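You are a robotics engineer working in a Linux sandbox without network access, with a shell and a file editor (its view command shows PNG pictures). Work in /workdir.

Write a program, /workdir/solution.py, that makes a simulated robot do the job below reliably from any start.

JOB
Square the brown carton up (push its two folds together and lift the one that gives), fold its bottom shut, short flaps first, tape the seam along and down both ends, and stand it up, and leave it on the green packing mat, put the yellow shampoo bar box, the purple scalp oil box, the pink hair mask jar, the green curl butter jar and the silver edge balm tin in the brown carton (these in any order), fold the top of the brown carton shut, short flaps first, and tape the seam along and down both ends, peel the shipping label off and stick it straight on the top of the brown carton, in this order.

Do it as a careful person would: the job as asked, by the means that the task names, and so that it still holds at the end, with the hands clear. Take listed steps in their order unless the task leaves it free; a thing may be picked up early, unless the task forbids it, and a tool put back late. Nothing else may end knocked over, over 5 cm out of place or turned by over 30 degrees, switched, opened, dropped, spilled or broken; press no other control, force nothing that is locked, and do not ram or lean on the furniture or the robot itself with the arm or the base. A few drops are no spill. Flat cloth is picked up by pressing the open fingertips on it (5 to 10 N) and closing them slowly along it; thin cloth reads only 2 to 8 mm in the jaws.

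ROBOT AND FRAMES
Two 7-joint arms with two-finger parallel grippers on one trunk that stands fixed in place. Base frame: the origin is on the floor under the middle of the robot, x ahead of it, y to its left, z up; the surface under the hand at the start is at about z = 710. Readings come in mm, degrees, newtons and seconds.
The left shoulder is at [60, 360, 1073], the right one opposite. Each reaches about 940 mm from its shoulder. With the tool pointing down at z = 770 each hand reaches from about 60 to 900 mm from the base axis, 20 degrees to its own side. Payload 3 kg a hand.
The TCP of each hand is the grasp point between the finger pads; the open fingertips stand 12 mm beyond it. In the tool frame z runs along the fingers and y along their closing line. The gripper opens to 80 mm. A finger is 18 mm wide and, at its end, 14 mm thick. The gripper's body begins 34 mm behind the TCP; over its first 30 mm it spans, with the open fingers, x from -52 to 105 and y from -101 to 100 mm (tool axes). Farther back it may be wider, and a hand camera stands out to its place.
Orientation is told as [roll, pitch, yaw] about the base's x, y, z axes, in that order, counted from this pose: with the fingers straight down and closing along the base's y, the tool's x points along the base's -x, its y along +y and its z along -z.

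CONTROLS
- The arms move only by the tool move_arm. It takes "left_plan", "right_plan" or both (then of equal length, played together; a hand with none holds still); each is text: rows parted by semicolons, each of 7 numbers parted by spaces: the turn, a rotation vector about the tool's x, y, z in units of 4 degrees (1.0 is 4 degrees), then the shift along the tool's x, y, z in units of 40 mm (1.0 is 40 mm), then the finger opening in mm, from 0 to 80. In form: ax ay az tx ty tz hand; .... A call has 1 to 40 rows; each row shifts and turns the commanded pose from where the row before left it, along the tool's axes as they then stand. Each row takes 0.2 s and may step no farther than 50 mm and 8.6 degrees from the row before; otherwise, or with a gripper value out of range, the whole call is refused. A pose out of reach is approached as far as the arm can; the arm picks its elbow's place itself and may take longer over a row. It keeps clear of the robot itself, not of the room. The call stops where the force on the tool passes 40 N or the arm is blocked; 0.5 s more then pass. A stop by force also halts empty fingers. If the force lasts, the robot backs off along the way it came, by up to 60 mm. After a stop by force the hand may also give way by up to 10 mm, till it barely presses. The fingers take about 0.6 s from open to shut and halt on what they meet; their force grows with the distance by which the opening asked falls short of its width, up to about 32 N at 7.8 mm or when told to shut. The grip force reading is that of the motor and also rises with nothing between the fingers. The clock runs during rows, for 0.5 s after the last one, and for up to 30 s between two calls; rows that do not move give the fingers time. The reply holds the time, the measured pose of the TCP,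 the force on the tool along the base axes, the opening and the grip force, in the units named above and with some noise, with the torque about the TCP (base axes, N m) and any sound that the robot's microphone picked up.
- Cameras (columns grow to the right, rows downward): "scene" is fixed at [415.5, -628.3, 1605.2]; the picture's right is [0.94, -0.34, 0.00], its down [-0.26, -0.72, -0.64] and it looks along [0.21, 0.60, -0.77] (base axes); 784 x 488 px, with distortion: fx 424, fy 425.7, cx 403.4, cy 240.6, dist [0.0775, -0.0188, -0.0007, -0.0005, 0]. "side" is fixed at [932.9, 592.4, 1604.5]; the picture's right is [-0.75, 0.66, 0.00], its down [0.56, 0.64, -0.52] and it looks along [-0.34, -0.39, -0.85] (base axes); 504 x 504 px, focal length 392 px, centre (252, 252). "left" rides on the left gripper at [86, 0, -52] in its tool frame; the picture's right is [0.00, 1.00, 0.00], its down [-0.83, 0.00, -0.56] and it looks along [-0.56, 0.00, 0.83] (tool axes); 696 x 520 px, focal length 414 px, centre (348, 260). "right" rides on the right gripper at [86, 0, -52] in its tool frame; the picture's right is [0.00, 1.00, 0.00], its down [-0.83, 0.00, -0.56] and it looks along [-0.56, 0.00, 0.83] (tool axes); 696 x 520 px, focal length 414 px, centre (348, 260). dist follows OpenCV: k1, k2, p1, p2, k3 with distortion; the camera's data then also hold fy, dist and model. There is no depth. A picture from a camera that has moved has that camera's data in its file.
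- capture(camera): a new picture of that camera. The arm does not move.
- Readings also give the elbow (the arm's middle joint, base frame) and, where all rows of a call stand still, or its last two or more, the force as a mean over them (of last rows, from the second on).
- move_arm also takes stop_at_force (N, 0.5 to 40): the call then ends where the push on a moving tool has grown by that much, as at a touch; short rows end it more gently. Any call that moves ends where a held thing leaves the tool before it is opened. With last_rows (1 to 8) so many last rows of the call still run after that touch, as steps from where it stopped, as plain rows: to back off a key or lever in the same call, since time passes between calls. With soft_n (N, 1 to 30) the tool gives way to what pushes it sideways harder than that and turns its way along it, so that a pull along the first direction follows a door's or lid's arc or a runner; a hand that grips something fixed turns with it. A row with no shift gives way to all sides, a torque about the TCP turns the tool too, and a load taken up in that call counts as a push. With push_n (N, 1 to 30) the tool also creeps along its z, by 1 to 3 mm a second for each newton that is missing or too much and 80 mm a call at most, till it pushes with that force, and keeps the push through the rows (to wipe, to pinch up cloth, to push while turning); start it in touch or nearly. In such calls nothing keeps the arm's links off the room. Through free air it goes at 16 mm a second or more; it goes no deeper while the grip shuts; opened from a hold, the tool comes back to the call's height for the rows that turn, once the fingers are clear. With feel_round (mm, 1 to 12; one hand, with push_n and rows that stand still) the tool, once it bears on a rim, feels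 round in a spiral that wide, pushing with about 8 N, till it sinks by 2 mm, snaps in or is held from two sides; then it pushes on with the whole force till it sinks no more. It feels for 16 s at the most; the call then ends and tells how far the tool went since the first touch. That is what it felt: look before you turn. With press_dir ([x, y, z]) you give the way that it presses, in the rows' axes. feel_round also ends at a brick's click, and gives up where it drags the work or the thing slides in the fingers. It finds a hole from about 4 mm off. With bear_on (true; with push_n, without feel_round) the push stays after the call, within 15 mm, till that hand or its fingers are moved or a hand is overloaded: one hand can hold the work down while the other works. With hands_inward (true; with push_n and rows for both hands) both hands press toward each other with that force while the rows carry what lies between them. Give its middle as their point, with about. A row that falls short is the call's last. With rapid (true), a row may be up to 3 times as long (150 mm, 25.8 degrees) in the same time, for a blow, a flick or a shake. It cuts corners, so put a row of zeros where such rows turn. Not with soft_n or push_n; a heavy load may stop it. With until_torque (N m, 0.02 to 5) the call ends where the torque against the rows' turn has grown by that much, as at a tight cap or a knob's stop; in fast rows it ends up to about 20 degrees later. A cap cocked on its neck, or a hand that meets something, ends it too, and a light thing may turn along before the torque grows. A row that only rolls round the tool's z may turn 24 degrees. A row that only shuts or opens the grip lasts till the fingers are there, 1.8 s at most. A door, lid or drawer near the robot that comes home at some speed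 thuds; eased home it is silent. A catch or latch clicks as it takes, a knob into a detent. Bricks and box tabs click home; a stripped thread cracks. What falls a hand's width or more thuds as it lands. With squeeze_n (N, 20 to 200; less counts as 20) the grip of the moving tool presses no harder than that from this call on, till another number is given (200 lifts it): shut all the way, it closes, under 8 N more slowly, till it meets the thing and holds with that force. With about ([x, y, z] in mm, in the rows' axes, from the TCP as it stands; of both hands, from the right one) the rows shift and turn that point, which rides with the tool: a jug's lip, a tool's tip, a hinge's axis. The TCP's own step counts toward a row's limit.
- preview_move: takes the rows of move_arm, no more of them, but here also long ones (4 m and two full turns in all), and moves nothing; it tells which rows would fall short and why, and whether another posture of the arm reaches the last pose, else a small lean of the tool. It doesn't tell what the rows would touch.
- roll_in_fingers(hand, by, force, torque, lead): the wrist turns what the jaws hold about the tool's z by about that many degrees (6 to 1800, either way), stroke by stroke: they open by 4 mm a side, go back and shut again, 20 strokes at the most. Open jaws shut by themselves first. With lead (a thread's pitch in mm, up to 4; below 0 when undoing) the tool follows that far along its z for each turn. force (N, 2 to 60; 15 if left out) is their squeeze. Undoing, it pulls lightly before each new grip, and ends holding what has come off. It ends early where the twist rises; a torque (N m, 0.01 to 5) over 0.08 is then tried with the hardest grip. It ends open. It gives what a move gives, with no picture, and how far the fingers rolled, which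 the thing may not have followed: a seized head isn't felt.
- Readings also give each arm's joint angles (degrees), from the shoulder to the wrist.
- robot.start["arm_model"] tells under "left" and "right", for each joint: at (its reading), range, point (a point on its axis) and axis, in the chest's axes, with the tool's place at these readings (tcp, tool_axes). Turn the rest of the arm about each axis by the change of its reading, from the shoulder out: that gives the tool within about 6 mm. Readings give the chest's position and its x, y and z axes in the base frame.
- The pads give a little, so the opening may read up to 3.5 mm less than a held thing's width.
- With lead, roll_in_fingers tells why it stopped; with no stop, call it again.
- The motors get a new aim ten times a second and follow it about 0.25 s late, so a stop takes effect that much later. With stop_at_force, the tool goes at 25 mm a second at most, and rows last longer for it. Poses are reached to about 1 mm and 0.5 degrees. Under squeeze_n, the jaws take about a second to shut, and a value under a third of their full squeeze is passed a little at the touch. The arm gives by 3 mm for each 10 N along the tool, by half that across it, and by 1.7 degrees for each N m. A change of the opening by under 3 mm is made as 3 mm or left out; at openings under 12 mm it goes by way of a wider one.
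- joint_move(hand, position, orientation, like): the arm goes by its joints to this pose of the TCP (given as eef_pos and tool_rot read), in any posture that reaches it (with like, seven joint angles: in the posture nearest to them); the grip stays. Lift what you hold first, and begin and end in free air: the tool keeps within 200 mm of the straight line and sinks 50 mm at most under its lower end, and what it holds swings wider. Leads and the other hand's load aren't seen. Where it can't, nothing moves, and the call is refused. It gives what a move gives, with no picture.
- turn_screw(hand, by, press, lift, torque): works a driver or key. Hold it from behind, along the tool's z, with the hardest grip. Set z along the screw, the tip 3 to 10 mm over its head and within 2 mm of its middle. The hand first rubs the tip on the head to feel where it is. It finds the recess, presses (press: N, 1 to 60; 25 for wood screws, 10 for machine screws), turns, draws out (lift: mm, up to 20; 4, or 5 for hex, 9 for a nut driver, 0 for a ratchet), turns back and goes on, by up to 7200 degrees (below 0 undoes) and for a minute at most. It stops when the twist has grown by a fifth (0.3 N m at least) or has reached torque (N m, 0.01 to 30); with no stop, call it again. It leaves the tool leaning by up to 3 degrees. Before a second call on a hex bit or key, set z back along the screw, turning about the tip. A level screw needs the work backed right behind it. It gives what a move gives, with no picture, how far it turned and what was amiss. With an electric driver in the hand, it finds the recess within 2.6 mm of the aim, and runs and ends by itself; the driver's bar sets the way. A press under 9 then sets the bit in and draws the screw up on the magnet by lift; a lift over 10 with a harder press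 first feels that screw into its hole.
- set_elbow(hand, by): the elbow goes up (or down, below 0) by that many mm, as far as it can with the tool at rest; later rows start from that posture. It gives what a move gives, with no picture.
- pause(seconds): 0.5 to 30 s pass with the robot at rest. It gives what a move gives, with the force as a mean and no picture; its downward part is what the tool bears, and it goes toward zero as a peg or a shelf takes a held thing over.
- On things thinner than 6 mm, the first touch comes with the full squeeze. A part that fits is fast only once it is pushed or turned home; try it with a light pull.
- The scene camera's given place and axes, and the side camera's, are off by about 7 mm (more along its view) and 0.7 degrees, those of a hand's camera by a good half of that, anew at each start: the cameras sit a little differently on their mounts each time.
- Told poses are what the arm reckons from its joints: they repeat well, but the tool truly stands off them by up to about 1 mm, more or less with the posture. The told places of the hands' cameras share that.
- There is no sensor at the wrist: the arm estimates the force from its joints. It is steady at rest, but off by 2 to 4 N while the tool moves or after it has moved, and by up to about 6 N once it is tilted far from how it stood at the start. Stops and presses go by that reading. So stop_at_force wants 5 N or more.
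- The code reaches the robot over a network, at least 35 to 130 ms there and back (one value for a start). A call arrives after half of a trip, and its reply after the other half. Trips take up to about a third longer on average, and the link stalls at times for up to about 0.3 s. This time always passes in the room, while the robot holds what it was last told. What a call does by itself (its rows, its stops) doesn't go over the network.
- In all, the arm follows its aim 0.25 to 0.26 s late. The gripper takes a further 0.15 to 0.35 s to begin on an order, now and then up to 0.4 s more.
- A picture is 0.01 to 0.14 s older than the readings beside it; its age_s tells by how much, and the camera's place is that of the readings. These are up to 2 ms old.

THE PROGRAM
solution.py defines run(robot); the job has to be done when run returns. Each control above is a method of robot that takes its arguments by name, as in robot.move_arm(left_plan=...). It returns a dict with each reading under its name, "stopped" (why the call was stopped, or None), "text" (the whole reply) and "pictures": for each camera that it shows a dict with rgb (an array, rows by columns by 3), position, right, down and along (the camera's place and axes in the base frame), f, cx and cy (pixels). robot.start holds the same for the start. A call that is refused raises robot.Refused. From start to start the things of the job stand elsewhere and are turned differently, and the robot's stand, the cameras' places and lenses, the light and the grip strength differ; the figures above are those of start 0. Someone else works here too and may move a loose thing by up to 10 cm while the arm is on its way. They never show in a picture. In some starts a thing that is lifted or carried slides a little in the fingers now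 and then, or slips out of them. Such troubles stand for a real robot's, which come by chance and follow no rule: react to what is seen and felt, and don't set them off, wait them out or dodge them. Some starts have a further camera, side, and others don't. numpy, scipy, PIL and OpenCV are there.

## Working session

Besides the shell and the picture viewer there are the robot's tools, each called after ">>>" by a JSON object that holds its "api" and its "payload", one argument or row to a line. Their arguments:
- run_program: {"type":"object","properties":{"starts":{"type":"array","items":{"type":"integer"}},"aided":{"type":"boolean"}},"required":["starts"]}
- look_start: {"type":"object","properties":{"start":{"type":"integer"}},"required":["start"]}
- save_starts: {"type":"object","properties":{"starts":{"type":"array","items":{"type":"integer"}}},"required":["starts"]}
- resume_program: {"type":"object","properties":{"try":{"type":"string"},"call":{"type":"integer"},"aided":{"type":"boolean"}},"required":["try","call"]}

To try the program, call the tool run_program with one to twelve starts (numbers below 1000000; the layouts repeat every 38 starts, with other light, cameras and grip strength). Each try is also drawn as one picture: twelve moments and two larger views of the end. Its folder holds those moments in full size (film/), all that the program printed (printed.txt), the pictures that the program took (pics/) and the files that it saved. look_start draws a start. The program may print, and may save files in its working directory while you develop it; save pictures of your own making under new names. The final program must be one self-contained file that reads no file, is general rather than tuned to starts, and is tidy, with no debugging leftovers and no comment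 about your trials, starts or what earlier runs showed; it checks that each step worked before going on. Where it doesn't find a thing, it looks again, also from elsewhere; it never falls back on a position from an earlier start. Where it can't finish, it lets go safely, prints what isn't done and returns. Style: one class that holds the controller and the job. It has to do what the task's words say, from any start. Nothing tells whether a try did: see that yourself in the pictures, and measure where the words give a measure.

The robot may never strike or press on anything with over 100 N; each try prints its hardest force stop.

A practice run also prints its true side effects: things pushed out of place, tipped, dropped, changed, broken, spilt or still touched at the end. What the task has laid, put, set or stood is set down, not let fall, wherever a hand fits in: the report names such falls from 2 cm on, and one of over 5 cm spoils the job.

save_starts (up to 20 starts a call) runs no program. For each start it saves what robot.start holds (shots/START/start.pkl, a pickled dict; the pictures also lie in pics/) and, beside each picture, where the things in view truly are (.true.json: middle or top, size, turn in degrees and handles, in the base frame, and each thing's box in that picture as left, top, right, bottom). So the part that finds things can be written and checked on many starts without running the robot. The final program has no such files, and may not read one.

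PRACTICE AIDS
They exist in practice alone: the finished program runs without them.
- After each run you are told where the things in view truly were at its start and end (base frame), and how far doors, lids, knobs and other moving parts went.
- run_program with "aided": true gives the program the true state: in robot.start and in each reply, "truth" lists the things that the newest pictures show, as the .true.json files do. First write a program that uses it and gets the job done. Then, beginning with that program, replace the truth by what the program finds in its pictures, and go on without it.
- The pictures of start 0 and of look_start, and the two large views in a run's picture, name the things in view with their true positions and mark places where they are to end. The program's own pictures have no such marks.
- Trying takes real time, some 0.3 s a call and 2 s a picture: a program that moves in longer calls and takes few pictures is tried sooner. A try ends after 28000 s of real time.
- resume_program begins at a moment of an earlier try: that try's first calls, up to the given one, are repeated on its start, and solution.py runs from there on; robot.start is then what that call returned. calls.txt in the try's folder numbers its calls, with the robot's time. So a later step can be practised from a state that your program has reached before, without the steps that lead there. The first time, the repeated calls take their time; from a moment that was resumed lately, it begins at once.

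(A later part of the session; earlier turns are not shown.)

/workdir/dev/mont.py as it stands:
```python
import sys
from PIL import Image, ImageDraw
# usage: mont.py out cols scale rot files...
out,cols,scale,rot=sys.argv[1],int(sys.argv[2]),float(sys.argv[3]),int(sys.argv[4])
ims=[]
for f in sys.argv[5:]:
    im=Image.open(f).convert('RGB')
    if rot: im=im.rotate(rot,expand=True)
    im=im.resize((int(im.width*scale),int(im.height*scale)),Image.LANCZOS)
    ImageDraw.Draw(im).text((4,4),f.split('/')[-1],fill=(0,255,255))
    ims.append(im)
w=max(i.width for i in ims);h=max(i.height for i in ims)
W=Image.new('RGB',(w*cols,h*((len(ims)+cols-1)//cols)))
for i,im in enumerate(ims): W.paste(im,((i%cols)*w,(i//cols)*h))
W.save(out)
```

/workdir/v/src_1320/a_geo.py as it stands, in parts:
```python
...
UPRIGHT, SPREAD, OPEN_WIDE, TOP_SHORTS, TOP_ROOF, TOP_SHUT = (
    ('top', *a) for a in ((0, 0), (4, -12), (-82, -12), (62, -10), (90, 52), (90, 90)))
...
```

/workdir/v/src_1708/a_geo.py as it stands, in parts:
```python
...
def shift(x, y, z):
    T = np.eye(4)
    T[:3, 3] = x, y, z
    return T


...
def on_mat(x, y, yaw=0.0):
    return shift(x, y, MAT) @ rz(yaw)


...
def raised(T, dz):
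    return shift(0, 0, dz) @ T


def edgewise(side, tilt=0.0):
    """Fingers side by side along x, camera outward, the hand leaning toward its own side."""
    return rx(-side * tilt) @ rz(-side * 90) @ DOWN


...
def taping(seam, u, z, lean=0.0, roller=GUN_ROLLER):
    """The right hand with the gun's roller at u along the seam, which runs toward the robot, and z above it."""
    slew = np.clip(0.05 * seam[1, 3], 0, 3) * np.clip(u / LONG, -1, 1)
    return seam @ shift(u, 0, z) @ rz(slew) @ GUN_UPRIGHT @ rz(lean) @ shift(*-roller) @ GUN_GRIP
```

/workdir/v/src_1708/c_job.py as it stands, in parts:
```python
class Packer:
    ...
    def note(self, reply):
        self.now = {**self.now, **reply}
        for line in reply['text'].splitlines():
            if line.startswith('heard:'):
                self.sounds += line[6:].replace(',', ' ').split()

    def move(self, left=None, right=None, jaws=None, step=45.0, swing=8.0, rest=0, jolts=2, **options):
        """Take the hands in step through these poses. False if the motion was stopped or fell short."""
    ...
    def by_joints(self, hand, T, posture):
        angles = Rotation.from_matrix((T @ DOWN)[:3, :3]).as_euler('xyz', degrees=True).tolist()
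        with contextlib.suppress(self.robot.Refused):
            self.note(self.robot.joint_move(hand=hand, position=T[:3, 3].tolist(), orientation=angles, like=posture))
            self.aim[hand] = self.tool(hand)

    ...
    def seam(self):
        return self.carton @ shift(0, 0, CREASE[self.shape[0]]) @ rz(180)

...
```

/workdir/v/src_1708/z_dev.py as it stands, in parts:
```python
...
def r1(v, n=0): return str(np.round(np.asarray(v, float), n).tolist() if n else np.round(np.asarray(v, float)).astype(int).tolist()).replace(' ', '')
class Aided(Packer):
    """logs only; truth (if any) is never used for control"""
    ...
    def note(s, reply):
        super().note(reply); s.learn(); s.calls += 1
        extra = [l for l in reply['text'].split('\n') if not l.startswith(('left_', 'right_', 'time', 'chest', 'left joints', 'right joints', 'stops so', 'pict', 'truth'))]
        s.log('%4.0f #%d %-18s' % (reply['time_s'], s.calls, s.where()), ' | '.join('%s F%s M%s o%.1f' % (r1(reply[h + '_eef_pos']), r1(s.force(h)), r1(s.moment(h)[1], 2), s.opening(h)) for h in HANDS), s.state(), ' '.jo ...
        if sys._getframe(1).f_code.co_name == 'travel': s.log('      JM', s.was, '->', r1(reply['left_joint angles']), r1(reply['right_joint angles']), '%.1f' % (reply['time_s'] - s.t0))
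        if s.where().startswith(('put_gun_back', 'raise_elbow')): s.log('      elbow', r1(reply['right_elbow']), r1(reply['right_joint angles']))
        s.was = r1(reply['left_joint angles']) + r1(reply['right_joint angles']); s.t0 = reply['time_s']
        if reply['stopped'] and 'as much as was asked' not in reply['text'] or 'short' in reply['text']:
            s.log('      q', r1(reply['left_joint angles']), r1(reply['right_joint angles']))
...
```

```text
truly, at the end (base frame, mm): brown carton middle [678.0, -51.0, 838.0], turned 7.0 degrees; green packing mat top [610.0, 105.0, 712.0], turned -90.0 degrees; yellow shampoo bar box middle [468.0, 506.0, 725.0], turned 125.0 degrees; brown carton inside top [669.0, 25.0, 883.0], turned 7.0 degrees; purple scalp oil box middle [585.0, 529.0, 727.0], turned 18.0 degrees; pink hair mask jar middle [539.0, 407.0, 731.0], turned -39.0 degrees; green curl butter jar middle [417.0, 211.0, 731.0], turned -25.0 degrees; silver edge balm tin middle [713.0, 361.0, 724.0], turned 4.0 degrees; shipping label middle [590.0, -347.0, 785.0], turned -78.0 degrees; brown carton front bottom flap middle [674.0, -13.0, 889.0], turned to 90.5 degrees (shut 90.0, open 0.0); brown carton right bottom flap middle [740.0, 35.0, 884.0], turned to 91.4 degrees (shut 90.0, open 0.0); brown carton back bottom flap middle [671.0, 65.0, 889.0], turned to 90.3 degrees (shut 90.0, open 0.0); brown carton left bottom flap middle [604.0, 16.0, 884.0], turned to 91.9 degrees (shut 90.0, open 0.0); brown carton right wall middle [778.0, 38.0, 838.0], turned to 87.5 degrees (shut 90.0, open 0.0); brown carton left wall middle [566.0, 13.0, 838.0], turned to 87.5 degrees (shut 90.0, open 0.0); brown carton back wall middle [666.0, 102.0, 838.0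], turned to 92.5 degrees (shut 90.0, open 0.0)
truly, parts that move: brown carton back bottom flap turns from 90 (shut) to 0 (open) degrees: 0 at the start, -1.6 to 90.3 on the way, 90.3 at the end; brown carton right bottom flap turns from 90 (shut) to 0 (open) degrees: -0 at the start, -0 to 153.2 on the way, 91.4 at the end; brown carton back wall turns from 90 (shut) to 0 (open) degrees: 178 at the start, 45 to 178 on the way, 92.5 at the end; brown carton back top flap turns from 90 (shut) to 0 (open) degrees: 0 at the start, 0 to 0 on the way, 0 at the end; brown carton right top flap turns from 90 (shut) to 0 (open) degrees: -0 at the start, -0 to -0 on the way, 0 at the end; brown carton front bottom flap turns from 90 (shut) to 0 (open) degrees: 0 at the start, -0.4 to 90.5 on the way, 90.5 at the end; brown carton left bottom flap turns from 90 (shut) to 0 (open) degrees: 0 at the start, 0 to 152 on the way, 91.9 at the end; brown carton left wall turns from 90 (shut) to 0 (open) degrees: 2 at the start, 2 to 135 on the way, 87.5 at the end
Interrupted, as a hand did not get where it was sent (stopped in row 5 (right hand): the held thing left the tool; the commanded pose is now the measured one).
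Stopped, as the tape gun is nowhere to be seen. Not done: tape the bottom, stand the carton up, put the goods in, fold the top, tape the top, stick the label on, leave the carton on the mat.

start 242: the program ran to its end; ended at 481 s after 258 calls; force stops 0; side effects: none; picture: runs/104_start242/film.png
truly, at the start (base frame, mm): green packing mat top [660.0, 55.0, 712.0], turned -90.0 degrees; yellow shampoo bar box middle [514.0, 292.0, 725.0], turned 10.0 degrees; brown carton inside top [667.0, 42.0, 790.0], turned 162.0 degrees; purple scalp oil box middle [394.0, 355.0, 727.0], turned -26.0 degrees; pink hair mask jar middle [495.0, 472.0, 731.0], turned 7.0 degrees; green curl butter jar middle [900.0, 438.0, 731.0], turned -107.0 degrees; silver edge balm tin middle [877.0, 230.0, 724.0], turned -105.0 degrees; shipping label middle [658.0, -405.0, 785.0], turned -74.0 degrees; brown carton back top flap middle [484.0, -40.0, 723.0], turned to 0.0 degrees (shut 90.0, open 0.0); brown carton front top flap middle [626.0, -85.0, 714.0], turned to 0.0 degrees (shut 90.0, open 0.0); brown carton left top flap middle [656.0, -91.0, 720.0], turned to 0.0 degrees (shut 90.0, open 0.0); brown carton right top flap middle [456.0, -27.0, 716.0], turned to -0.0 degrees (shut 90.0, open 0.0); red tape gun middle [678.0, -240.0, 739.0], turned 0.0 degrees; brown carton back wall middle [511.0, 45.0, 723.0], turned to 178.0 degrees (shut 90.0, open 0.0); brown carton left wall middle [682.0, -10.0, 720.0], turned to 2.0 degrees (shut 90.0, open 0.0); brown carton right wall middle [482.0, 54.0, 716.0], turned to 2.0 degrees (shut 90.0, open 0.0)
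truly, at the end (base frame, mm): brown carton middle [647.0, -102.0, 838.0], turned 1.0 degrees; green packing mat top [660.0, 55.0, 712.0], turned -90.0 degrees; yellow shampoo bar box middle [514.0, 292.0, 725.0], turned 10.0 degrees; brown carton inside top [646.0, -25.0, 883.0], turned 1.0 degrees; purple scalp oil box middle [394.0, 355.0, 727.0], turned -26.0 degrees; pink hair mask jar middle [495.0, 472.0, 731.0], turned 7.0 degrees; green curl butter jar middle [900.0, 438.0, 731.0], turned -107.0 degrees; silver edge balm tin middle [877.0, 230.0, 724.0], turned -105.0 degrees; shipping label middle [658.0, -405.0, 785.0], turned -74.0 degrees; brown carton right bottom flap middle [715.0, -24.0, 884.0], turned to 91.6 degrees (shut 90.0, open 0.0); brown carton front bottom flap middle [646.0, -64.0, 889.0], turned to 90.4 degrees (shut 90.0, open 0.0); brown carton back bottom flap middle [647.0, 13.0, 889.0], turned to 90.4 degrees (shut 90.0, open 0.0); brown carton right wall middle [753.0, -23.0, 838.0], turned to 89.3 degrees (shut 90.0, open 0.0); brown carton left bottom flap middle [578.0, -27.0, 884.0], turned to 91.1 degrees (shut 90.0, open 0.0); brown carton back wall middle [646.0, 52.0, 838.0], turned to 90.7 degrees (shut 90.0, open 0.0); brown carton left wall middle [540.0, -27.0, 838.0], turned to 89.3 degrees (shut 90.0, open 0.0)
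truly, parts that move: brown carton back top flap turns from 90 (shut) to 0 (open) degrees: 0 at the start, 0 to 1.2 on the way, 1.2 at the end; brown carton front top flap turns from 90 (shut) to 0 (open) degrees: 0 at the start, 0 to 1.6 on the way, 0.8 at the end; brown carton left top flap turns from 90 (shut) to 0 (open) degrees: 0 at the start, 0 to 0.4 on the way, 0.2 at the end; brown carton right top flap turns from 90 (shut) to 0 (open) degrees: -0 at the start, -0.2 to -0 on the way, -0 at the end; brown carton back wall turns from 90 (shut) to 0 (open) degrees: 178 at the start, 45 to 178 on the way, 90.7 at the end; brown carton left wall turns from 90 (shut) to 0 (open) degrees: 2 at the start, 2 to 135 on the way, 89.3 at the end; brown carton right wall turns from 90 (shut) to 0 (open) degrees: 2 at the start, 2 to 135 on the way, 89.3 at the end; brown carton back bottom flap turns from 90 (shut) to 0 (open) degrees: 0 at the start, -1.9 to 90.4 on the way, 90.4 at the end
Interrupted, as a hand did not get where it was sent (stopped in row 11 (right hand): the held thing left the tool; the commanded pose is now the measured one).
Stopped, as the tape gun is nowhere to be seen. Not done: tape the bottom, stand the carton up, put the goods in, fold the top, tape the top, stick the label on, leave the carton on the mat.

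start 243: the program ran to its end; ended at 915 s after 470 calls; force stops 1, the hardest at 40 N; side effects: none; picture: runs/104_start243/film.png
truly, at the start (base frame, mm): brown carton middle [613.0, 102.0, 714.0], turned -161.0 degrees; green packing mat top [610.0, 55.0, 712.0], turned -90.0 degrees; yellow shampoo bar box middle [435.0, 295.0, 725.0], turned -24.0 degrees; brown carton inside top [598.0, 144.0, 790.0], turned -161.0 degrees; purple scalp oil box middle [713.0, 412.0, 727.0], turned -118.0 degrees; pink hair mask jar middle [390.0, 390.0, 731.0], turned -35.0 degrees; green curl butter jar middle [439.0, 506.0, 731.0], turned -8.0 degrees; silver edge balm tin middle [592.0, 364.0, 724.0], turned 92.0 degrees; shipping label middle [634.0, -396.0, 785.0], turned -90.0 degrees; brown carton back top flap middle [501.0, -31.0, 723.0], turned to 0.0 degrees (shut 90.0, open 0.0); brown carton front top flap middle [642.0, 19.0, 714.0], turned to 0.0 degrees (shut 90.0, open 0.0); brown carton back wall middle [471.0, 52.0, 723.0], turned to 178.0 degrees (shut 90.0, open 0.0); brown carton left top flap middle [669.0, 32.0, 720.0], turned to 0.0 degrees (shut 90.0, open 0.0); red tape gun middle [651.0, -253.0, 739.0], turned 1.0 degrees; brown carton left wall middle [641.0, 112.0, 720.0], turned to 2.0 degrees (shut 90.0, open 0.0); brown carton back bottom flap middle [442.0, 136.0, 723.0], turned to 0.0 degrees (shut 90.0, open 0.0)
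truly, at the end (base frame, mm): brown carton middle [609.0, -99.0, 764.0], turned -179.0 degrees; green packing mat top [610.0, 55.0, 712.0], turned -90.0 degrees; yellow shampoo bar box middle [541.0, -16.0, 734.0], turned 91.0 degrees; brown carton inside top [608.0, -22.0, 720.0], turned -179.0 degrees; purple scalp oil box middle [617.0, -15.0, 774.0], turned -91.0 degrees; pink hair mask jar middle [611.0, -16.0, 736.0], turned 56.0 degrees; green curl butter jar middle [546.0, -18.0, 770.0], turned 82.0 degrees; silver edge balm tin middle [669.0, -13.0, 733.0], turned -175.0 degrees; shipping label middle [609.0, -53.0, 817.0], turned -89.0 degrees; brown carton back top flap middle [604.0, 16.0, 815.0], turned to 90.1 degrees (shut 90.0, open 0.0); brown carton front top flap middle [609.0, -61.0, 815.0], turned to 90.3 degrees (shut 90.0, open 0.0); brown carton back wall middle [603.0, 54.0, 764.0], turned to 91.7 degrees (shut 90.0, open 0.0); red tape gun middle [653.0, -264.0, 739.0], turned 0.0 degrees; brown carton right top flap middle [538.0, -22.0, 811.0], turned to 90.0 degrees (shut 90.0, open 0.0); label feeder middle [660.0, -396.0, 747.0], turned -90.0 degrees; brown carton left top flap middle [675.0, -23.0, 811.0], turned to 90.0 degrees (shut 90.0, open 0.0)
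truly, parts that move: brown carton back top flap turns from 90 (shut) to 0 (open) degrees: 0 at the start, -33.9 to 90.3 on the way, 90.1 at the end; brown carton front top flap turns from 90 (shut) to 0 (open) degrees: 0 at the start, -34.3 to 90.8 on the way, 90.3 at the end; brown carton back wall turns from 90 (shut) to 0 (open) degrees: 178 at the start, 45 to 178 on the way, 91.7 at the end; brown carton left top flap turns from 90 (shut) to 0 (open) degrees: 0 at the start, -142.6 to 129.7 on the way, 90 at the end; brown carton left wall turns from 90 (shut) to 0 (open) degrees: 2 at the start, 2 to 135 on the way, 88.3 at the end; brown carton back bottom flap turns from 90 (shut) to 0 (open) degrees: 0 at the start, -1.1 to 90.4 on the way, 90 at the end; brown carton right bottom flap turns from 90 (shut) to 0 (open) degrees: -0 at the start, -0 to 152.4 on the way, 89.7 at the end; brown carton front bottom flap turns from 90 (shut) to 0 (open) degrees: 0 at the start, -1.2 to 90.4 on the way, 90 at the end
The carton is packed, taped and labelled.

start 244: the program ran to its end; ended at 1039 s after 539 calls; force stops 0; side effects: none; picture: runs/104_start244/film.png
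truly, at the start (base frame, mm): brown carton middle [637.0, 128.0, 714.0], turned -90.0 degrees; green packing mat top [660.0, 55.0, 712.0], turned -90.0 degrees; yellow shampoo bar box middle [705.0, 293.0, 726.0], turned 107.0 degrees; brown carton inside top [592.0, 128.0, 790.0], turned -90.0 degrees; purple scalp oil box middle [861.0, 334.0, 727.0], turned 157.0 degrees; pink hair mask jar middle [435.0, 63.0, 731.0], turned -148.0 degrees; green curl butter jar middle [612.0, 356.0, 731.0], turned -120.0 degrees; silver edge balm tin middle [424.0, 182.0, 724.0], turned 42.0 degrees; shipping label middle [526.0, -410.0, 785.0], turned -63.0 degrees; red tape gun middle [678.0, -240.0, 739.0], turned 0.0 degrees; brown carton right wall middle [636.0, -52.0, 716.0], turned to 2.0 degrees (shut 90.0, open 0.0); brown carton right top flap middle [721.0, -53.0, 716.0], turned to -0.0 degrees (shut 90.0, open 0.0); brown carton back wall middle [636.0, -22.0, 723.0], turned to 178.0 degrees (shut 90.0, open 0.0); brown carton back top flap middle [725.0, -22.0, 723.0], turned to 0.0 degrees (shut 90.0, open 0.0); brown carton back bottom flap middle [547.0, -21.0, 723.0], turned to 0.0 degrees (shut 90.0, open 0.0); label feeder middle [549.0, -398.0, 747.0], turned -63.0 degrees
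truly, at the end (base frame, mm): brown carton middle [640.0, -100.0, 764.0], turned 176.0 degrees; green packing mat top [660.0, 55.0, 712.0], turned -90.0 degrees; yellow shampoo bar box middle [574.0, -10.0, 734.0], turned -94.0 degrees; brown carton inside top [645.0, -23.0, 720.0], turned 176.0 degrees; purple scalp oil box middle [649.0, -16.0, 774.0], turned -94.0 degrees; pink hair mask jar middle [646.0, -13.0, 736.0], turned -57.0 degrees; shipping label middle [641.0, -52.0, 817.0], turned -93.0 degrees; brown carton front top flap middle [643.0, -61.0, 815.0], turned to 90.2 degrees (shut 90.0, open 0.0); brown carton back top flap middle [641.0, 16.0, 815.0], turned to 90.1 degrees (shut 90.0, open 0.0); red tape gun middle [684.0, -236.0, 739.0], turned 0.0 degrees; brown carton back wall middle [644.0, 54.0, 764.0], turned to 92.6 degrees (shut 90.0, open 0.0); brown carton right top flap middle [574.0, -17.0, 811.0], turned to 89.9 degrees (shut 90.0, open 0.0); label feeder middle [549.0, -398.0, 747.0], turned -63.0 degrees; brown carton left top flap middle [710.0, -29.0, 811.0], turned to 89.9 degrees (shut 90.0, open 0.0); brown carton right wall middle [535.0, -16.0, 764.0], turned to 87.4 degrees (shut 90.0, open 0.0); brown carton front bottom flap middle [643.0, -61.0, 714.0], turned to 90.0 degrees (shut 90.0, open 0.0)
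truly, parts that move: brown carton right wall turns from 90 (shut) to 0 (open) degrees: 2 at the start, 2 to 135 on the way, 87.4 at the end; brown carton right top flap turns from 90 (shut) to 0 (open) degrees: -0 at the start, -139.1 to 104.8 on the way, 89.9 at the end; brown carton back wall turns from 90 (shut) to 0 (open) degrees: 178 at the start, 45 to 178 on the way, 92.6 at the end; brown carton back top flap turns from 90 (shut) to 0 (open) degrees: 0 at the start, -34.6 to 90.3 on the way, 90.1 at the end; brown carton back bottom flap turns from 90 (shut) to 0 (open) degrees: 0 at the start, -1.9 to 90.4 on the way, 90 at the end; brown carton left bottom flap turns from 90 (shut) to 0 (open) degrees: 0 at the start, 0 to 152.9 on the way, 89.7 at the end; brown carton front bottom flap turns from 90 (shut) to 0 (open) degrees: 0 at the start, -1.3 to 90.3 on the way, 90 at the end; brown carton left wall turns from 90 (shut) to 0 (open) degrees: 2 at the start, 2 to 135 on the way, 87.4 at the end
Interrupted, as a hand did not get where it was sent (stopped in row 10 (left hand): the held thing left the tool; the commanded pose is now the measured one).
Interrupted, as the hand missed the pink jar.
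Interrupted, as a hand did not get where it was sent (stopped in row 4 (left hand): the held thing left the tool; the commanded pose is now the measured one).
Interrupted, as a hand did not get where it was sent (stopped in row 5 (left hand): the held thing left the tool; the commanded pose is now the measured one).
Interrupted, as the hand missed the purple box.
The carton is packed, taped and labelled.

start 246: the program ran to its end; ended at 969 s after 477 calls; force stops 0; side effects: none; picture: runs/104_start246/film.png
truly, at the start (base frame, mm): green packing mat top [660.0, 55.0, 712.0], turned -90.0 degrees; yellow shampoo bar box middle [584.0, 443.0, 725.0], turned -124.0 degrees; brown carton inside top [694.0, 94.0, 790.0], turned 152.0 degrees; purple scalp oil box middle [856.0, 410.0, 727.0], turned -179.0 degrees; pink hair mask jar middle [417.0, 226.0, 731.0], turned 50.0 degrees; green curl butter jar middle [657.0, 329.0, 731.0], turned -59.0 degrees; silver edge balm tin middle [750.0, 466.0, 724.0], turned 180.0 degrees; shipping label middle [735.0, -401.0, 785.0], turned -105.0 degrees; brown carton back top flap middle [500.0, 46.0, 723.0], turned to 0.0 degrees (shut 90.0, open 0.0); brown carton right bottom flap middle [554.0, 214.0, 716.0], turned to -0.0 degrees (shut 90.0, open 0.0); brown carton right top flap middle [475.0, 64.0, 716.0], turned to -0.0 degrees (shut 90.0, open 0.0); brown carton back bottom flap middle [582.0, 203.0, 723.0], turned to 0.0 degrees (shut 90.0, open 0.0); brown carton front top flap middle [632.0, -24.0, 714.0], turned to 0.0 degrees (shut 90.0, open 0.0); brown carton left top flap middle [661.0, -34.0, 720.0], turned to 0.0 degrees (shut 90.0, open 0.0); brown carton back wall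 middle [541.0, 125.0, 723.0], turned to 178.0 degrees (shut 90.0, open 0.0); brown carton right wall middle [514.0, 139.0, 716.0], turned to 2.0 degrees (shut 90.0, open 0.0)
truly, at the end (base frame, mm): brown carton middle [629.0, -100.0, 764.0], turned 180.0 degrees; green packing mat top [660.0, 55.0, 712.0], turned -90.0 degrees; yellow shampoo bar box middle [557.0, -15.0, 734.0], turned -90.0 degrees; brown carton inside top [629.0, -23.0, 720.0], turned 180.0 degrees; purple scalp oil box middle [634.0, -16.0, 774.0], turned 87.0 degrees; pink hair mask jar middle [629.0, -15.0, 736.0], turned 139.0 degrees; green curl butter jar middle [565.0, -16.0, 770.0], turned 29.0 degrees; silver edge balm tin middle [693.0, -15.0, 733.0], turned -94.0 degrees; shipping label middle [629.0, -54.0, 817.0], turned -91.0 degrees; brown carton back top flap middle [624.0, 15.0, 815.0], turned to 90.2 degrees (shut 90.0, open 0.0); brown carton front top flap middle [629.0, -62.0, 815.0], turned to 90.2 degrees (shut 90.0, open 0.0); brown carton back wall middle [624.0, 54.0, 764.0], turned to 92.0 degrees (shut 90.0, open 0.0); red tape gun middle [687.0, -226.0, 739.0], turned 1.0 degrees; brown carton right top flap middle [558.0, -22.0, 811.0], turned to 89.9 degrees (shut 90.0, open 0.0); brown carton left top flap middle [695.0, -25.0, 811.0], turned to 89.9 degrees (shut 90.0, open 0.0); label feeder middle [760.0, -408.0, 747.0], turned -105.0 degrees
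truly, parts that move: brown carton back top flap turns from 90 (shut) to 0 (open) degrees: 0 at the start, -34.6 to 90.3 on the way, 90.2 at the end; brown carton right bottom flap turns from 90 (shut) to 0 (open) degrees: -0 at the start, -0 to 153.4 on the way, 89.7 at the end; brown carton right top flap turns from 90 (shut) to 0 (open) degrees: -0 at the start, -141.9 to 104.7 on the way, 89.9 at the end; brown carton back bottom flap turns from 90 (shut) to 0 (open) degrees: 0 at the start, -2.3 to 90.4 on the way, 90 at the end; brown carton front top flap turns from 90 (shut) to 0 (open) degrees: 0 at the start, -35 to 90.7 on the way, 90.2 at the end; brown carton left top flap turns from 90 (shut) to 0 (open) degrees: 0 at the start, -132.3 to 134 on the way, 89.9 at the end; brown carton back wall turns from 90 (shut) to 0 (open) degrees: 178 at the start, 45 to 178 on the way, 92 at the end; brown carton right wall turns from 90 (shut) to 0 (open) degrees: 2 at the start, 2 to 135 on the way, 88 at the end
Interrupted, as the hand missed the purple box.
The carton is packed, taped and labelled.

start 247: the program ran to its end; ended at 866 s after 442 calls; force stops 0; side effects: none; picture: runs/104_start247/film.png
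truly, at the start (base frame, mm): brown carton middle [507.0, -6.0, 715.0], turned 167.0 degrees; green packing mat top [610.0, 5.0, 712.0], turned -90.0 degrees; yellow shampoo bar box middle [378.0, 316.0, 725.0], turned -56.0 degrees; brown carton inside top [515.0, 38.0, 792.0], turned 167.0 degrees; purple scalp oil box middle [740.0, 249.0, 727.0], turned -177.0 degrees; pink hair mask jar middle [724.0, 319.0, 731.0], turned -160.0 degrees; green curl butter jar middle [542.0, 348.0, 731.0], turned 83.0 degrees; silver edge balm tin middle [830.0, 312.0, 724.0], turned -94.0 degrees; shipping label middle [624.0, -432.0, 785.0], turned -89.0 degrees; red tape gun middle [628.0, -290.0, 739.0], turned 0.0 degrees; brown carton left top flap middle [516.0, -95.0, 723.0], turned to 0.0 degrees (shut 90.0, open 0.0); carton leaflet middle [902.0, -35.0, 843.0], turned -91.0 degrees; brown carton left wall middle [536.0, -13.0, 723.0], turned to 2.0 degrees (shut 90.0, open 0.0); brown carton front top flap middle [486.0, -92.0, 715.0], turned to 0.1 degrees (shut 90.0, open 0.0); brown carton left bottom flap middle [556.0, 70.0, 723.0], turned to 0.0 degrees (shut 90.0, open 0.0); label feeder middle [650.0, -431.0, 747.0], turned -89.0 degrees
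truly, at the end (base frame, mm): brown carton middle [615.0, -137.0, 764.0], turned -180.0 degrees; green packing mat top [610.0, 5.0, 712.0], turned -90.0 degrees; yellow shampoo bar box middle [544.0, -50.0, 734.0], turned 91.0 degrees; brown carton inside top [615.0, -60.0, 720.0], turned -180.0 degrees; purple scalp oil box middle [620.0, -51.0, 774.0], turned -92.0 degrees; pink hair mask jar middle [616.0, -49.0, 736.0], turned -9.0 degrees; silver edge balm tin middle [673.0, -48.0, 733.0], turned 131.0 degrees; shipping label middle [615.0, -91.0, 817.0], turned -90.0 degrees; brown carton back top flap middle [608.0, -21.0, 815.0], turned to 90.1 degrees (shut 90.0, open 0.0); brown carton front top flap middle [615.0, -99.0, 815.0], turned to 90.2 degrees (shut 90.0, open 0.0); red tape gun middle [630.0, -296.0, 739.0], turned 0.0 degrees; brown carton back wall middle [608.0, 17.0, 764.0], turned to 92.6 degrees (shut 90.0, open 0.0); label feeder middle [650.0, -431.0, 747.0], turned -89.0 degrees; brown carton right top flap middle [543.0, -59.0, 811.0], turned to 89.9 degrees (shut 90.0, open 0.0); brown carton left top flap middle [680.0, -61.0, 811.0], turned to 89.9 degrees (shut 90.0, open 0.0); brown carton right wall middle [505.0, -61.0, 764.0], turned to 87.4 degrees (shut 90.0, open 0.0)
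truly, parts that move: brown carton left top flap turns from 90 (shut) to 0 (open) degrees: 0 at the start, -141.9 to 130.8 on the way, 89.9 at the end; brown carton left wall turns from 90 (shut) to 0 (open) degrees: 2 at the start, 2 to 135 on the way, 87.4 at the end; brown carton front top flap turns from 90 (shut) to 0 (open) degrees: 0.1 at the start, -34.7 to 90.7 on the way, 90.2 at the end; brown carton left bottom flap turns from 90 (shut) to 0 (open) degrees: 0 at the start, 0 to 153.7 on the way, 89.7 at the end; brown carton back bottom flap turns from 90 (shut) to 0 (open) degrees: 0 at the start, -1.2 to 90.3 on the way, 90 at the end; brown carton front bottom flap turns from 90 (shut) to 0 (open) degrees: 0.3 at the start, -1.4 to 90.3 on the way, 90 at the end; brown carton right bottom flap turns from 90 (shut) to 0 (open) degrees: -0 at the start, -0 to 152.2 on the way, 89.7 at the end; brown carton back wall turns from 90 (shut) to 0 (open) degrees: 178 at the start, 45 to 178 on the way, 92.6 at the end
The carton is packed, taped and labelled.

start 248: the program ran to its end; ended at 908 s after 477 calls; force stops 0; side effects: none; picture: runs/104_start248/film.png
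truly, at the start (base frame, mm): green packing mat top [710.0, 105.0, 712.0], turned -90.0 degrees; yellow shampoo bar box middle [678.0, 552.0, 725.0], turned -147.0 degrees; brown carton inside top [709.0, 135.0, 790.0], turned -180.0 degrees; purple scalp oil box middle [903.0, 491.0, 727.0], turned 148.0 degrees; pink hair mask jar middle [852.0, 365.0, 731.0], turned -124.0 degrees; green curl butter jar middle [663.0, 363.0, 731.0], turned -79.0 degrees; silver edge balm tin middle [582.0, 404.0, 724.0], turned 96.0 degrees; shipping label middle [561.0, -364.0, 785.0], turned -90.0 degrees; brown carton back top flap middle [560.0, 1.0, 723.0], turned to 0.0 degrees (shut 90.0, open 0.0); brown carton right top flap middle [530.0, 5.0, 716.0], turned to -0.0 degrees (shut 90.0, open 0.0); brown carton back wall middle [560.0, 90.0, 723.0], turned to 178.0 degrees (shut 90.0, open 0.0); brown carton back bottom flap middle [559.0, 179.0, 723.0], turned to 0.0 degrees (shut 90.0, open 0.0); brown carton right bottom flap middle [529.0, 174.0, 716.0], turned to -0.0 degrees (shut 90.0, open 0.0); brown carton front top flap middle [710.0, 2.0, 714.0], turned to 0.0 degrees (shut 90.0, open 0.0); label feeder middle [587.0, -364.0, 747.0], turned -90.0 degrees; brown carton left top flap middle [740.0, 6.0, 720.0], turned to 0.0 degrees (shut 90.0, open 0.0)
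truly, at the end (base frame, mm): brown carton middle [689.0, -59.0, 764.0], turned 178.0 degrees; green packing mat top [710.0, 105.0, 712.0], turned -90.0 degrees; yellow shampoo bar box middle [623.0, 28.0, 734.0], turned -95.0 degrees; brown carton inside top [692.0, 17.0, 720.0], turned 178.0 degrees; purple scalp oil box middle [696.0, 21.0, 774.0], turned -90.0 degrees; pink hair mask jar middle [694.0, 22.0, 736.0], turned -120.0 degrees; green curl butter jar middle [629.0, 28.0, 770.0], turned 9.0 degrees; shipping label middle [676.0, -14.0, 817.0], turned -92.0 degrees; brown carton front top flap middle [690.0, -21.0, 815.0], turned to 90.3 degrees (shut 90.0, open 0.0); brown carton back top flap middle [687.0, 56.0, 815.0], turned to 90.1 degrees (shut 90.0, open 0.0); brown carton back wall middle [689.0, 94.0, 764.0], turned to 92.6 degrees (shut 90.0, open 0.0); red tape gun middle [745.0, -201.0, 739.0], turned 5.0 degrees; brown carton right top flap middle [620.0, 22.0, 811.0], turned to 90.0 degrees (shut 90.0, open 0.0); label feeder middle [587.0, -364.0, 747.0], turned -90.0 degrees; brown carton left top flap middle [757.0, 13.0, 811.0], turned to 90.0 degrees (shut 90.0, open 0.0); brown carton right wall middle [582.0, 22.0, 764.0], turned to 87.4 degrees (shut 90.0, open 0.0)
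truly, parts that move: brown carton back top flap turns from 90 (shut) to 0 (open) degrees: 0 at the start, -34.3 to 90.3 on the way, 90.1 at the end; brown carton right top flap turns from 90 (shut) to 0 (open) degrees: -0 at the start, -142 to 104.4 on the way, 90 at the end; brown carton back wall turns from 90 (shut) to 0 (open) degrees: 178 at the start, 45 to 178 on the way, 92.6 at the end; brown carton back bottom flap turns from 90 (shut) to 0 (open) degrees: 0 at the start, -2 to 90.4 on the way, 90 at the end; brown carton right bottom flap turns from 90 (shut) to 0 (open) degrees: -0 at the start, -0 to 152.3 on the way, 89.7 at the end; brown carton front top flap turns from 90 (shut) to 0 (open) degrees: 0 at the start, -34.1 to 90.6 on the way, 90.3 at the end; brown carton left top flap turns from 90 (shut) to 0 (open) degrees: 0 at the start, -140.5 to 130.9 on the way, 90 at the end; brown carton front bottom flap turns from 90 (shut) to 0 (open) degrees: 0 at the start, -1.2 to 90.3 on the way, 90 at the end
Interrupted, as a hand did not get where it was sent (stopped in row 1 (right hand): the held thing left the tool; the commanded pose is now the measured one).
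The carton is packed, taped and labelled.
```

```bash
cd /workdir && python - <<'E'
for s,a,n in ((302,335,75),(241,100,70),(242,100,110),(283,335,75)):
    L=[l.split() for l in open(f'runs/104_start{s}/calls.txt') if l[0].isdigit()]
    o=[];prev=None
    for l in L:
        k=int(l[0]);t=float(l[1])
        if a<=k<a+n and prev is not None:
            c=l[3]
            o.append(('%d:'%k if k%5==0 else '')+({'move_arm':'','capture':'C','pause':'P','joint_move':'J','set_elbow':'E'}[c])+('%.1f'%(t-prev) if c!='capture' else ''))
        prev=t
    print(s,' '.join(o))
E
ls runs/104_start241/pics/*.png | tail -14 | xargs -n1 basename | tr '\n' ' '; ls runs/104_start242/pics/*.png | tail -22 | xargs -n1 basename| tr '\n' ' '; ls runs/104_start241/film; python dev/mont.py /tmp/m.png 2 1 0 $(ls runs/104_start241/film/* | tail -3 | head -2) $(ls runs/104_start242/film/* | tail -3 | head -2); grep -n "def seek" -A42 solution.py; grep -n "def see_gun" -A16 solution.py
```

```text
302 335:2.0 1.1 4.4 3.2 1.3 340:1.3 1.2 1.3 1.2 1.3 345:1.4 1.1 2.2 1.5 0.7 350:0.8 0.7 0.8 0.8 0.7 355:0.8 0.7 2.0 1.9 1.2 360:4.7 5.4 6.9 1.9 2.0 365:1.1 2.2 0.8 3.0 P1.5 370:2.6 3.9 E0.9 1.2 2.7 375:1.4 1.1 1.4 1.1 1.4 380:3.3 C C 3.6 C 385:1.0 3.3 3.1 C 0.9 390:3.3 3.9 J1.4 C 1.6 395:C 3.1 2.2 2.1 2.3 400:4.5 3.1 1.4 1.2 1.3 405:1.3 1.3 1.2 1.4 1.2
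241 100:0.8 0.7 0.8 0.7 0.8 105:0.7 0.7 0.8 0.7 2.0 110:1.9 1.2 4.7 5.2 6.7 115:1.8 2.0 1.1 5.4 2.9 120:3.0 0.9 1.0 1.7 2.9 125:1.4 P1.5 1.7 1.3 4.4 130:C C 3.8 C 2.9 135:3.2 C 3.2 3.2 C 140:1.3 C 1.9 C 2.8 145:C 2.1 C 1.8 C 150:3.2 C 3.0 C 2.9 155:J1.0 C 2.2 C 1.8 160:C 3.2 C 5.6 C 165:P1.9 0.9 1.1
242 100:1.3 1.3 1.3 1.3 1.2 105:1.3 1.4 1.2 1.1 3.2 110:0.8 0.8 0.9 0.8 0.7 115:1.0 0.7 0.8 0.9 2.0 120:2.0 4.8 5.4 6.7 1.8 125:2.0 1.1 1.2 3.1 1.6 130:2.9 P1.6 1.4 1.2 4.6 135:C C 3.7 C 3.3 140:3.3 C 3.5 3.1 J1.3 145:C 1.3 C 2.0 C 150:2.5 C 2.2 C 1.9 155:C 2.5 C 2.8 C 160:2.1 C 2.4 J1.0 C 165:1.7 C 5.6 J3.4 J6.0 170:1.2 1.2 2.2 2.1 1.2 175:8.7 0.8 2.4 5.7 3.5 180:1.4 1.3 1.2 1.3 1.3 185:1.2 1.4 1.2 3.2 0.8 190:0.7 1.0 0.8 0.8 0.9 195:0.9 0.8 0.8 2.0 1.9 200:1.2 4.8 5.2 6.8 1.7 205:2.0 1.1 5.4 3.2 3.0
283 335:P15.6 3.0 1.7 1.0 3.5 340:C C 3.3 2.0 1.8 345:3.0 1.9 1.0 0.8 3.0 350:C C 2.0 1.0 1.8 355:3.7 2.2 3.5 P4.6 2.6 360:1.2 2.0 C C 3.9 365:J1.1 C 1.7 C 3.6 370:2.2 2.2 2.0 5.1 3.2 375:1.4 1.3 1.3 1.3 1.3 380:1.3 1.4 1.3 2.3 1.5 385:0.8 0.8 1.0 0.8 0.9 390:0.8 0.8 0.8 2.0 2.0 395:4.8 5.2 6.8 1.8 2.1 400:5.5 3.2 3.0 1.0 2.5 405:3.0 1.6 1.4 1.3 1.4
166_left.png 169_right.png 171_right.png 173_right.png 175_right.png 178_right.png 180_right.png 182_right.png 184_right.png 187_right.png 189_right.png 192_right.png 194_right.png 196_right.png 181_right.png 183_right.png 185_right.png 187_right.png 189_right.png 191_right.png 195_right.png 197_right.png 264_left.png 265_right.png 268_right.png 271_right.png 275_right.png 277_right.png 279_right.png 281_right.png 284_right.png 286_right.png 288_right.png 290_right.png 292_right.png 294_right.png 00_0s.png
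01_21s.png
02_42s.png
03_69s.png
04_85s.png
05_105s.png
06_130s.png
07_157s.png
08_189s.png
09_224s.png
10_268s.png
11_311s.png
1031:    def seek(self, hand, name, find, last, spots, least=1):
1032-        """Look at a thing from above, and from other sides if that leaves doubt. If it is not where it was, try these spots."""
1033-        for spot in ([] if last is None else [last[:2, 3]]) + spots:
1034-            views = [self.look_down(hand, spot)]
1035-            found = [find(views, spot)]
1036-            if found[0][0] < 0.3:
1037-                continue
1038-            middle = found[0][1][:2, 3]
1039-            if norm(middle - spot) > 60:
1040-                views, found = [], []
1041-            for aside in ((0, 0), (-20, 70), (-60, -50))[len(views):]:
1042-                if len(views) >= least and found[-1][0] > 0.78:
1043-                    break
1044-                views.append(self.look_down(hand, middle + aside))
1045-                found.append(find(views, middle))
1046-            best = max(found[least - 1:], key=lambda f: f[0])
1047-            if best[0] > 0.58:
1048-                return best[1:]
1049-        raise RuntimeError('the %s is nowhere to be seen' % name)
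1050-
1051-    def beside_mat(self, side, *distances):
1052-        return [np.array([x, self.mat[1] + side * d]) for d in distances for x in (650, 480, 800)]
1053-
1054-    def see_gun(self):
1055-        looks = 1 if self.gun is None else 2
1056-        self.gun, = self.seek('right', 'tape gun', find_gun, self.gun, self.beside_mat(-1, 300, 480, 100), looks)
1057-
1058-    def see_label(self):
1059-        def find(views, spot):
1060-            return find_label(views[-1], spot)
1061-
1062-        self.label, = self.seek('right', 'label', find, self.label, self.beside_mat(-1, 450, 300))
1063-
1064-    def see_good(self, name):
1065-        """Find this one of the goods, and note the others that show beside it."""
1066-        def find(views, spot):
1067-            found = {n: find_good(views[-1], n, spot, n == name and tumbled) for n in GOODS if n not in self.packed}
1068-            for n, (score, place, size) in found.items():
1069-                if score > 0.7:
1070-                    self.goods[n], self.sizes[n] = place, size
1071-            return found[name]
1072-
1073-        tumbled = name in self.handled
1054:    def see_gun(self):
1055-        looks = 1 if self.gun is None else 2
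1056-        self.gun, = self.seek('right', 'tape gun', find_gun, self.gun, self.beside_mat(-1, 300, 480, 100), looks)
1057-
1058-    def see_label(self):
1059-        def find(views, spot):
1060-            return find_label(views[-1], spot)
1061-
1062-        self.label, = self.seek('right', 'label', find, self.label, self.beside_mat(-1, 450, 300))
1063-
1064-    def see_good(self, name):
1065-        """Find this one of the goods, and note the others that show beside it."""
1066-        def find(views, spot):
1067-            found = {n: find_good(views[-1], n, spot, n == name and tumbled) for n in GOODS if n not in self.packed}
1068-            for n, (score, place, size) in found.items():
1069-                if score > 0.7:
1070-                    self.goods[n], self.sizes[n] = place, size
```

View /workdir/runs/104_start241/film.png

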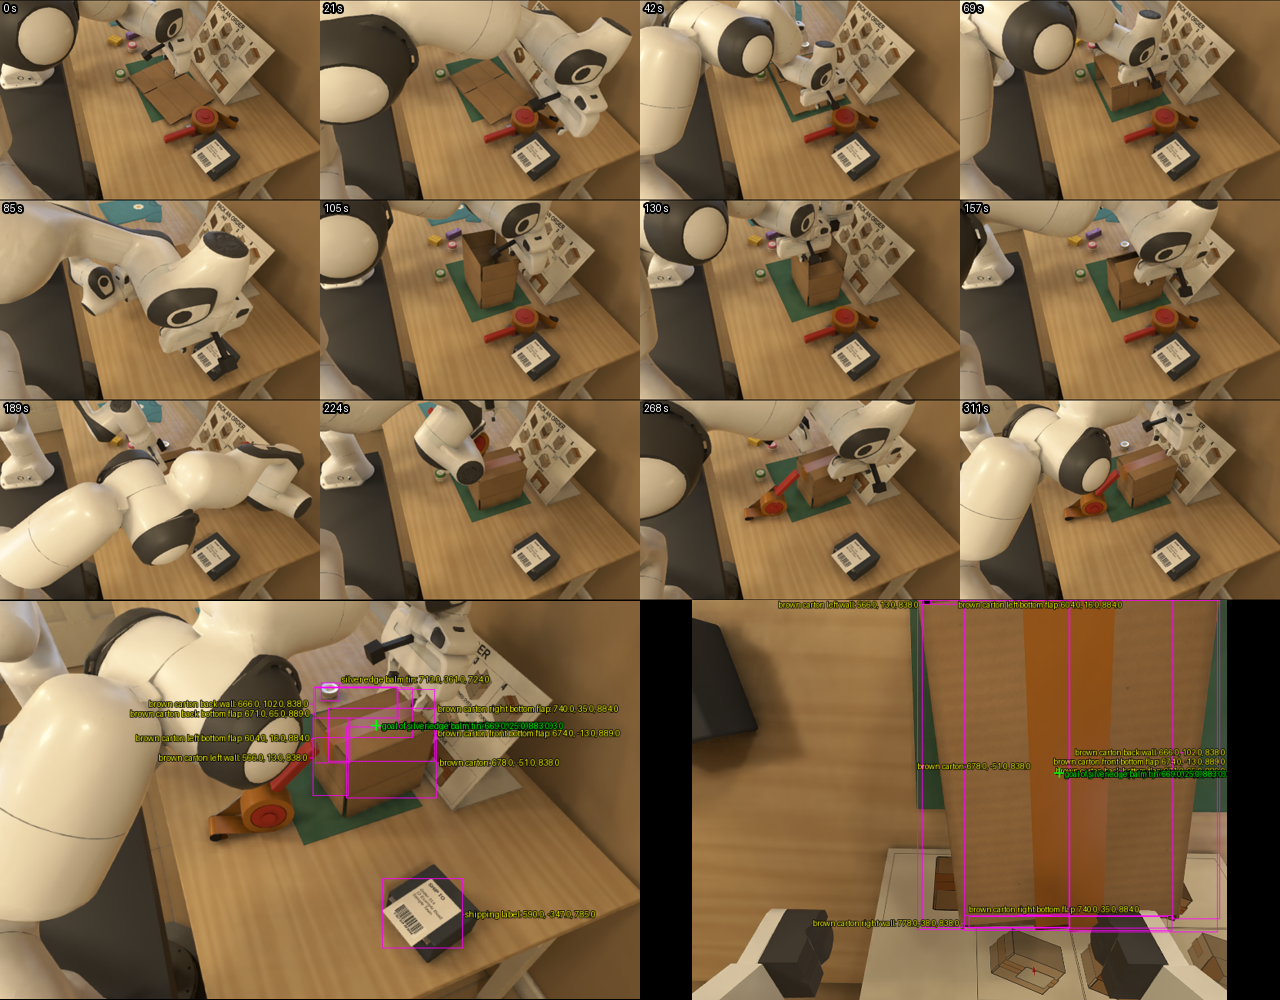

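View /workdir/runs/104_start242/film.png

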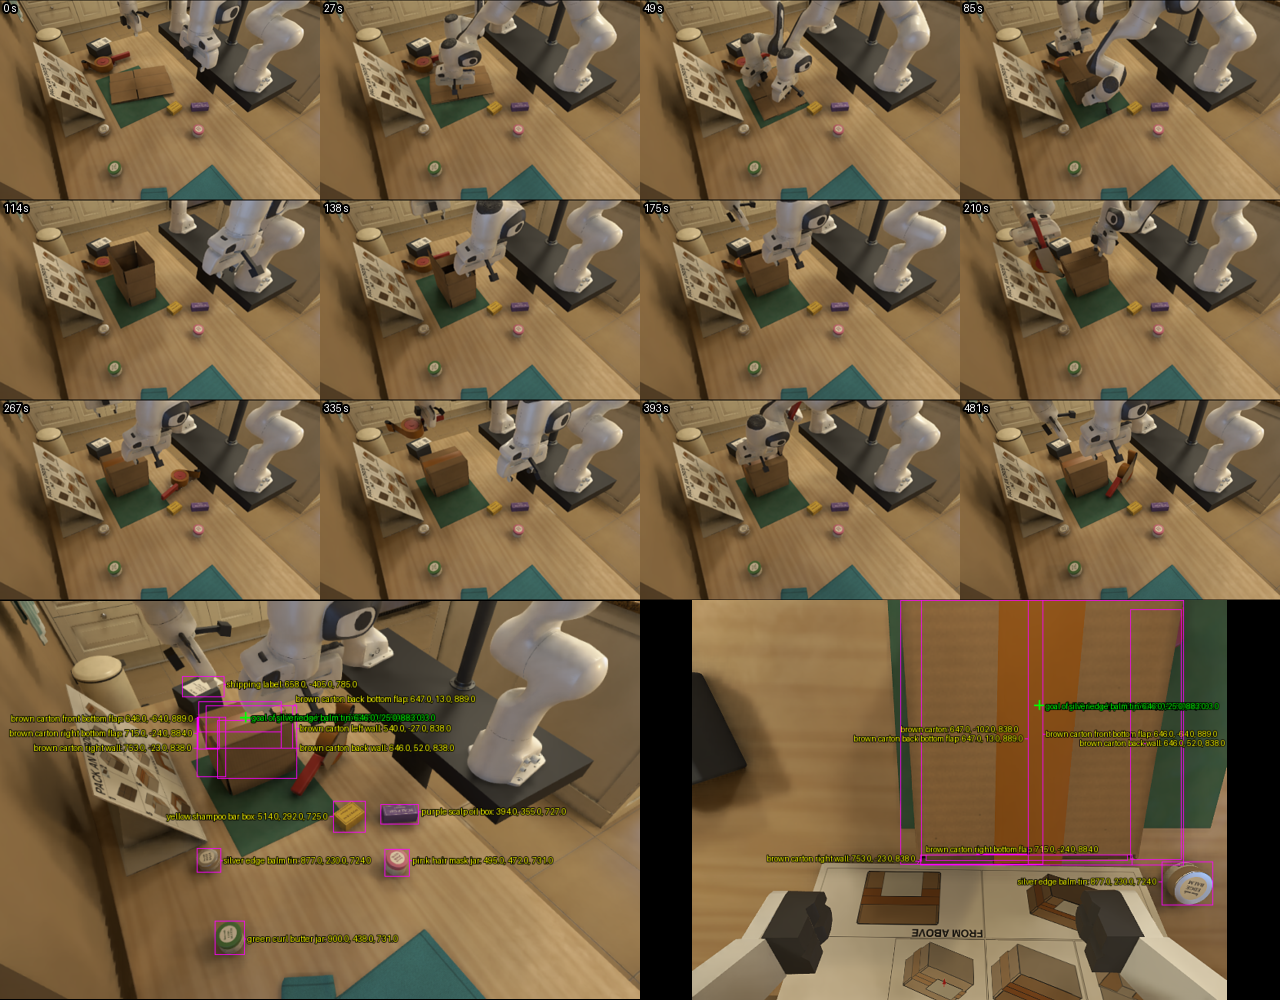

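```bash
cd /workdir && cat > dev/x15.py <<'E'
def run(robot):
    b = Aided(robot)
    b.carton = on_mat(612, 26, -1); b.shape = TOP_SHUT
    b.move(shift(480, 400, 1030) @ edgewise(1))
    def say(tag):
        print(tag, r1(b.now['right_joint angles']), r1(b.now['right_elbow']), [l[:200] for l in b.now['text'].split('\n') if 'short' in l or 'reach' in l])
    for y, first, mid in ((26, 0, 0), (26, -40, 0), (26, -40, 60), (26, 60, 0), (-58, -30, 0), (-58, -30, 60)):
        b.carton = on_mat(612, y, -1); seam = b.seam()
        g = lambda *w: taping(seam, *w)
        b.move(right=raised(b.aim['right'], 1010 - b.aim['right'][2, 3]))
        b.by_joints('right', g(-94, 10), [-28, 56, 58, 88, 36, 51, 71] if y < 0 else [-20, 56, 58, 80, 36, 51, 71])
        if first: b.note(robot.set_elbow(hand='right', by=first))
        say('== %d %d %d' % (y, first, mid))
        b.move(right=[g(-70, 8, 8), g(0, 8, 8)], step=25); say('mid')
        if mid: b.note(robot.set_elbow(hand='right', by=mid)); say('raised')
        b.move(right=[g(92, 8, 10), g(96, 9.5, 35)], step=20, swing=5); say('35')
        for w in ([(104, 9.5, 44), (115, 8, 50)], [(124, 2, 62), (126, -6, 78), (109, -38, 78)]):
            b.move(right=[g(*k) for k in w], step=16, swing=5); say(w[-1][2])
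E
grep -n "^TOP_\|^BOTTOM_" src/*.py | head; grep -n "def seam" -A8 src/c_job.py; dev/mk.sh dev/x15.py; grep -h -A1 "tape_seam.*" runs/09*/log.txt 2>/dev/null | grep -c . ; for f in $(ls -t runs/*/log.txt | head -60); do grep -A2 "tape_seam" $f | grep "      elbow" | cut -c13-; done | head -50 | paste - -
```

```text
553:    def seam(self):
554-        return self.carton @ shift(0, 0, CREASE[self.shape[0]]) @ rz(180)
555-
556-    def bring_in_reach(self):
557-        """Turn the carton to the right if the right hand could not get the gun behind it."""
558-        def in_reach():
559-            return norm(apply(taping(self.seam(), -135, -40), [0, 0, -207]) - SHOULDER * [1, -1, 1]) < 798
560-
561-        def turn_right():
--
737:    def seam_is_taped(self):
738-        """Look at the seam from before and from behind the carton: the tape has to run along it and down both ends."""
739-        end = self.shape[0]
740-        roof, shut = (end, 90, 52), (end, 90, 90)
741-        self.see_carton(shut, roof)
742-        top = self.carton @ shift(0, 0, CREASE[end])
743-        hand = HANDS[int(top[1, 3] < 0)]
744-        views, tails = list(self.views), []
745-        for frame, pose in ((top @ rz(180), shift(-100, 0, 100) @ ry(8)), (top, shift(-144, 0, 135) @ ry(-11))):
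673
[9,-272,1383] [-20,-24,51,166,106,57,-15]	[119,-441,1384] [-97,22,124,166,92,27,-24]
[20,-289,1389] [-14,-20,45,166,107,53,-17]	[120,-446,1382] [-96,22,122,168,104,27,-40]
[95,-313,1394] [15,-5,26,154,110,37,-18]	[85,-295,1392] [-15,-7,57,159,119,42,-32]
[10,-267,1382] [-24,-24,52,167,105,59,-16]	[-18,-213,1354] [-34,-33,70,172,118,69,-25]
[123,-299,1388] [-2,1,50,148,118,32,-25]	[137,-300,1385] [-2,4,49,151,124,33,-37]
[25,-302,1392] [-10,-19,39,168,105,53,-22]	[-4,-245,1372] [-28,-28,60,174,112,65,-29]
[25,-300,1392] [-9,-19,41,166,107,51,-16]	[-6,-220,1360] [-35,-31,68,171,114,68,-26]
[48,-292,1392] [-16,-15,48,161,105,50,-16]	[33,-229,1371] [-42,-24,75,161,112,60,-16]
[60,-300,1394] [-11,-12,46,161,109,47,-21]	[71,-292,1392] [-18,-10,56,163,120,47,-34]
[7,-258,1379] [-26,-25,56,168,107,62,-20]	[143,-349,1389] [-65,8,104,152,111,30,-29]
[116,-298,1389] [4,0,45,149,122,31,-28]	[45,-303,1394] [-7,-15,42,162,106,48,-17]
```

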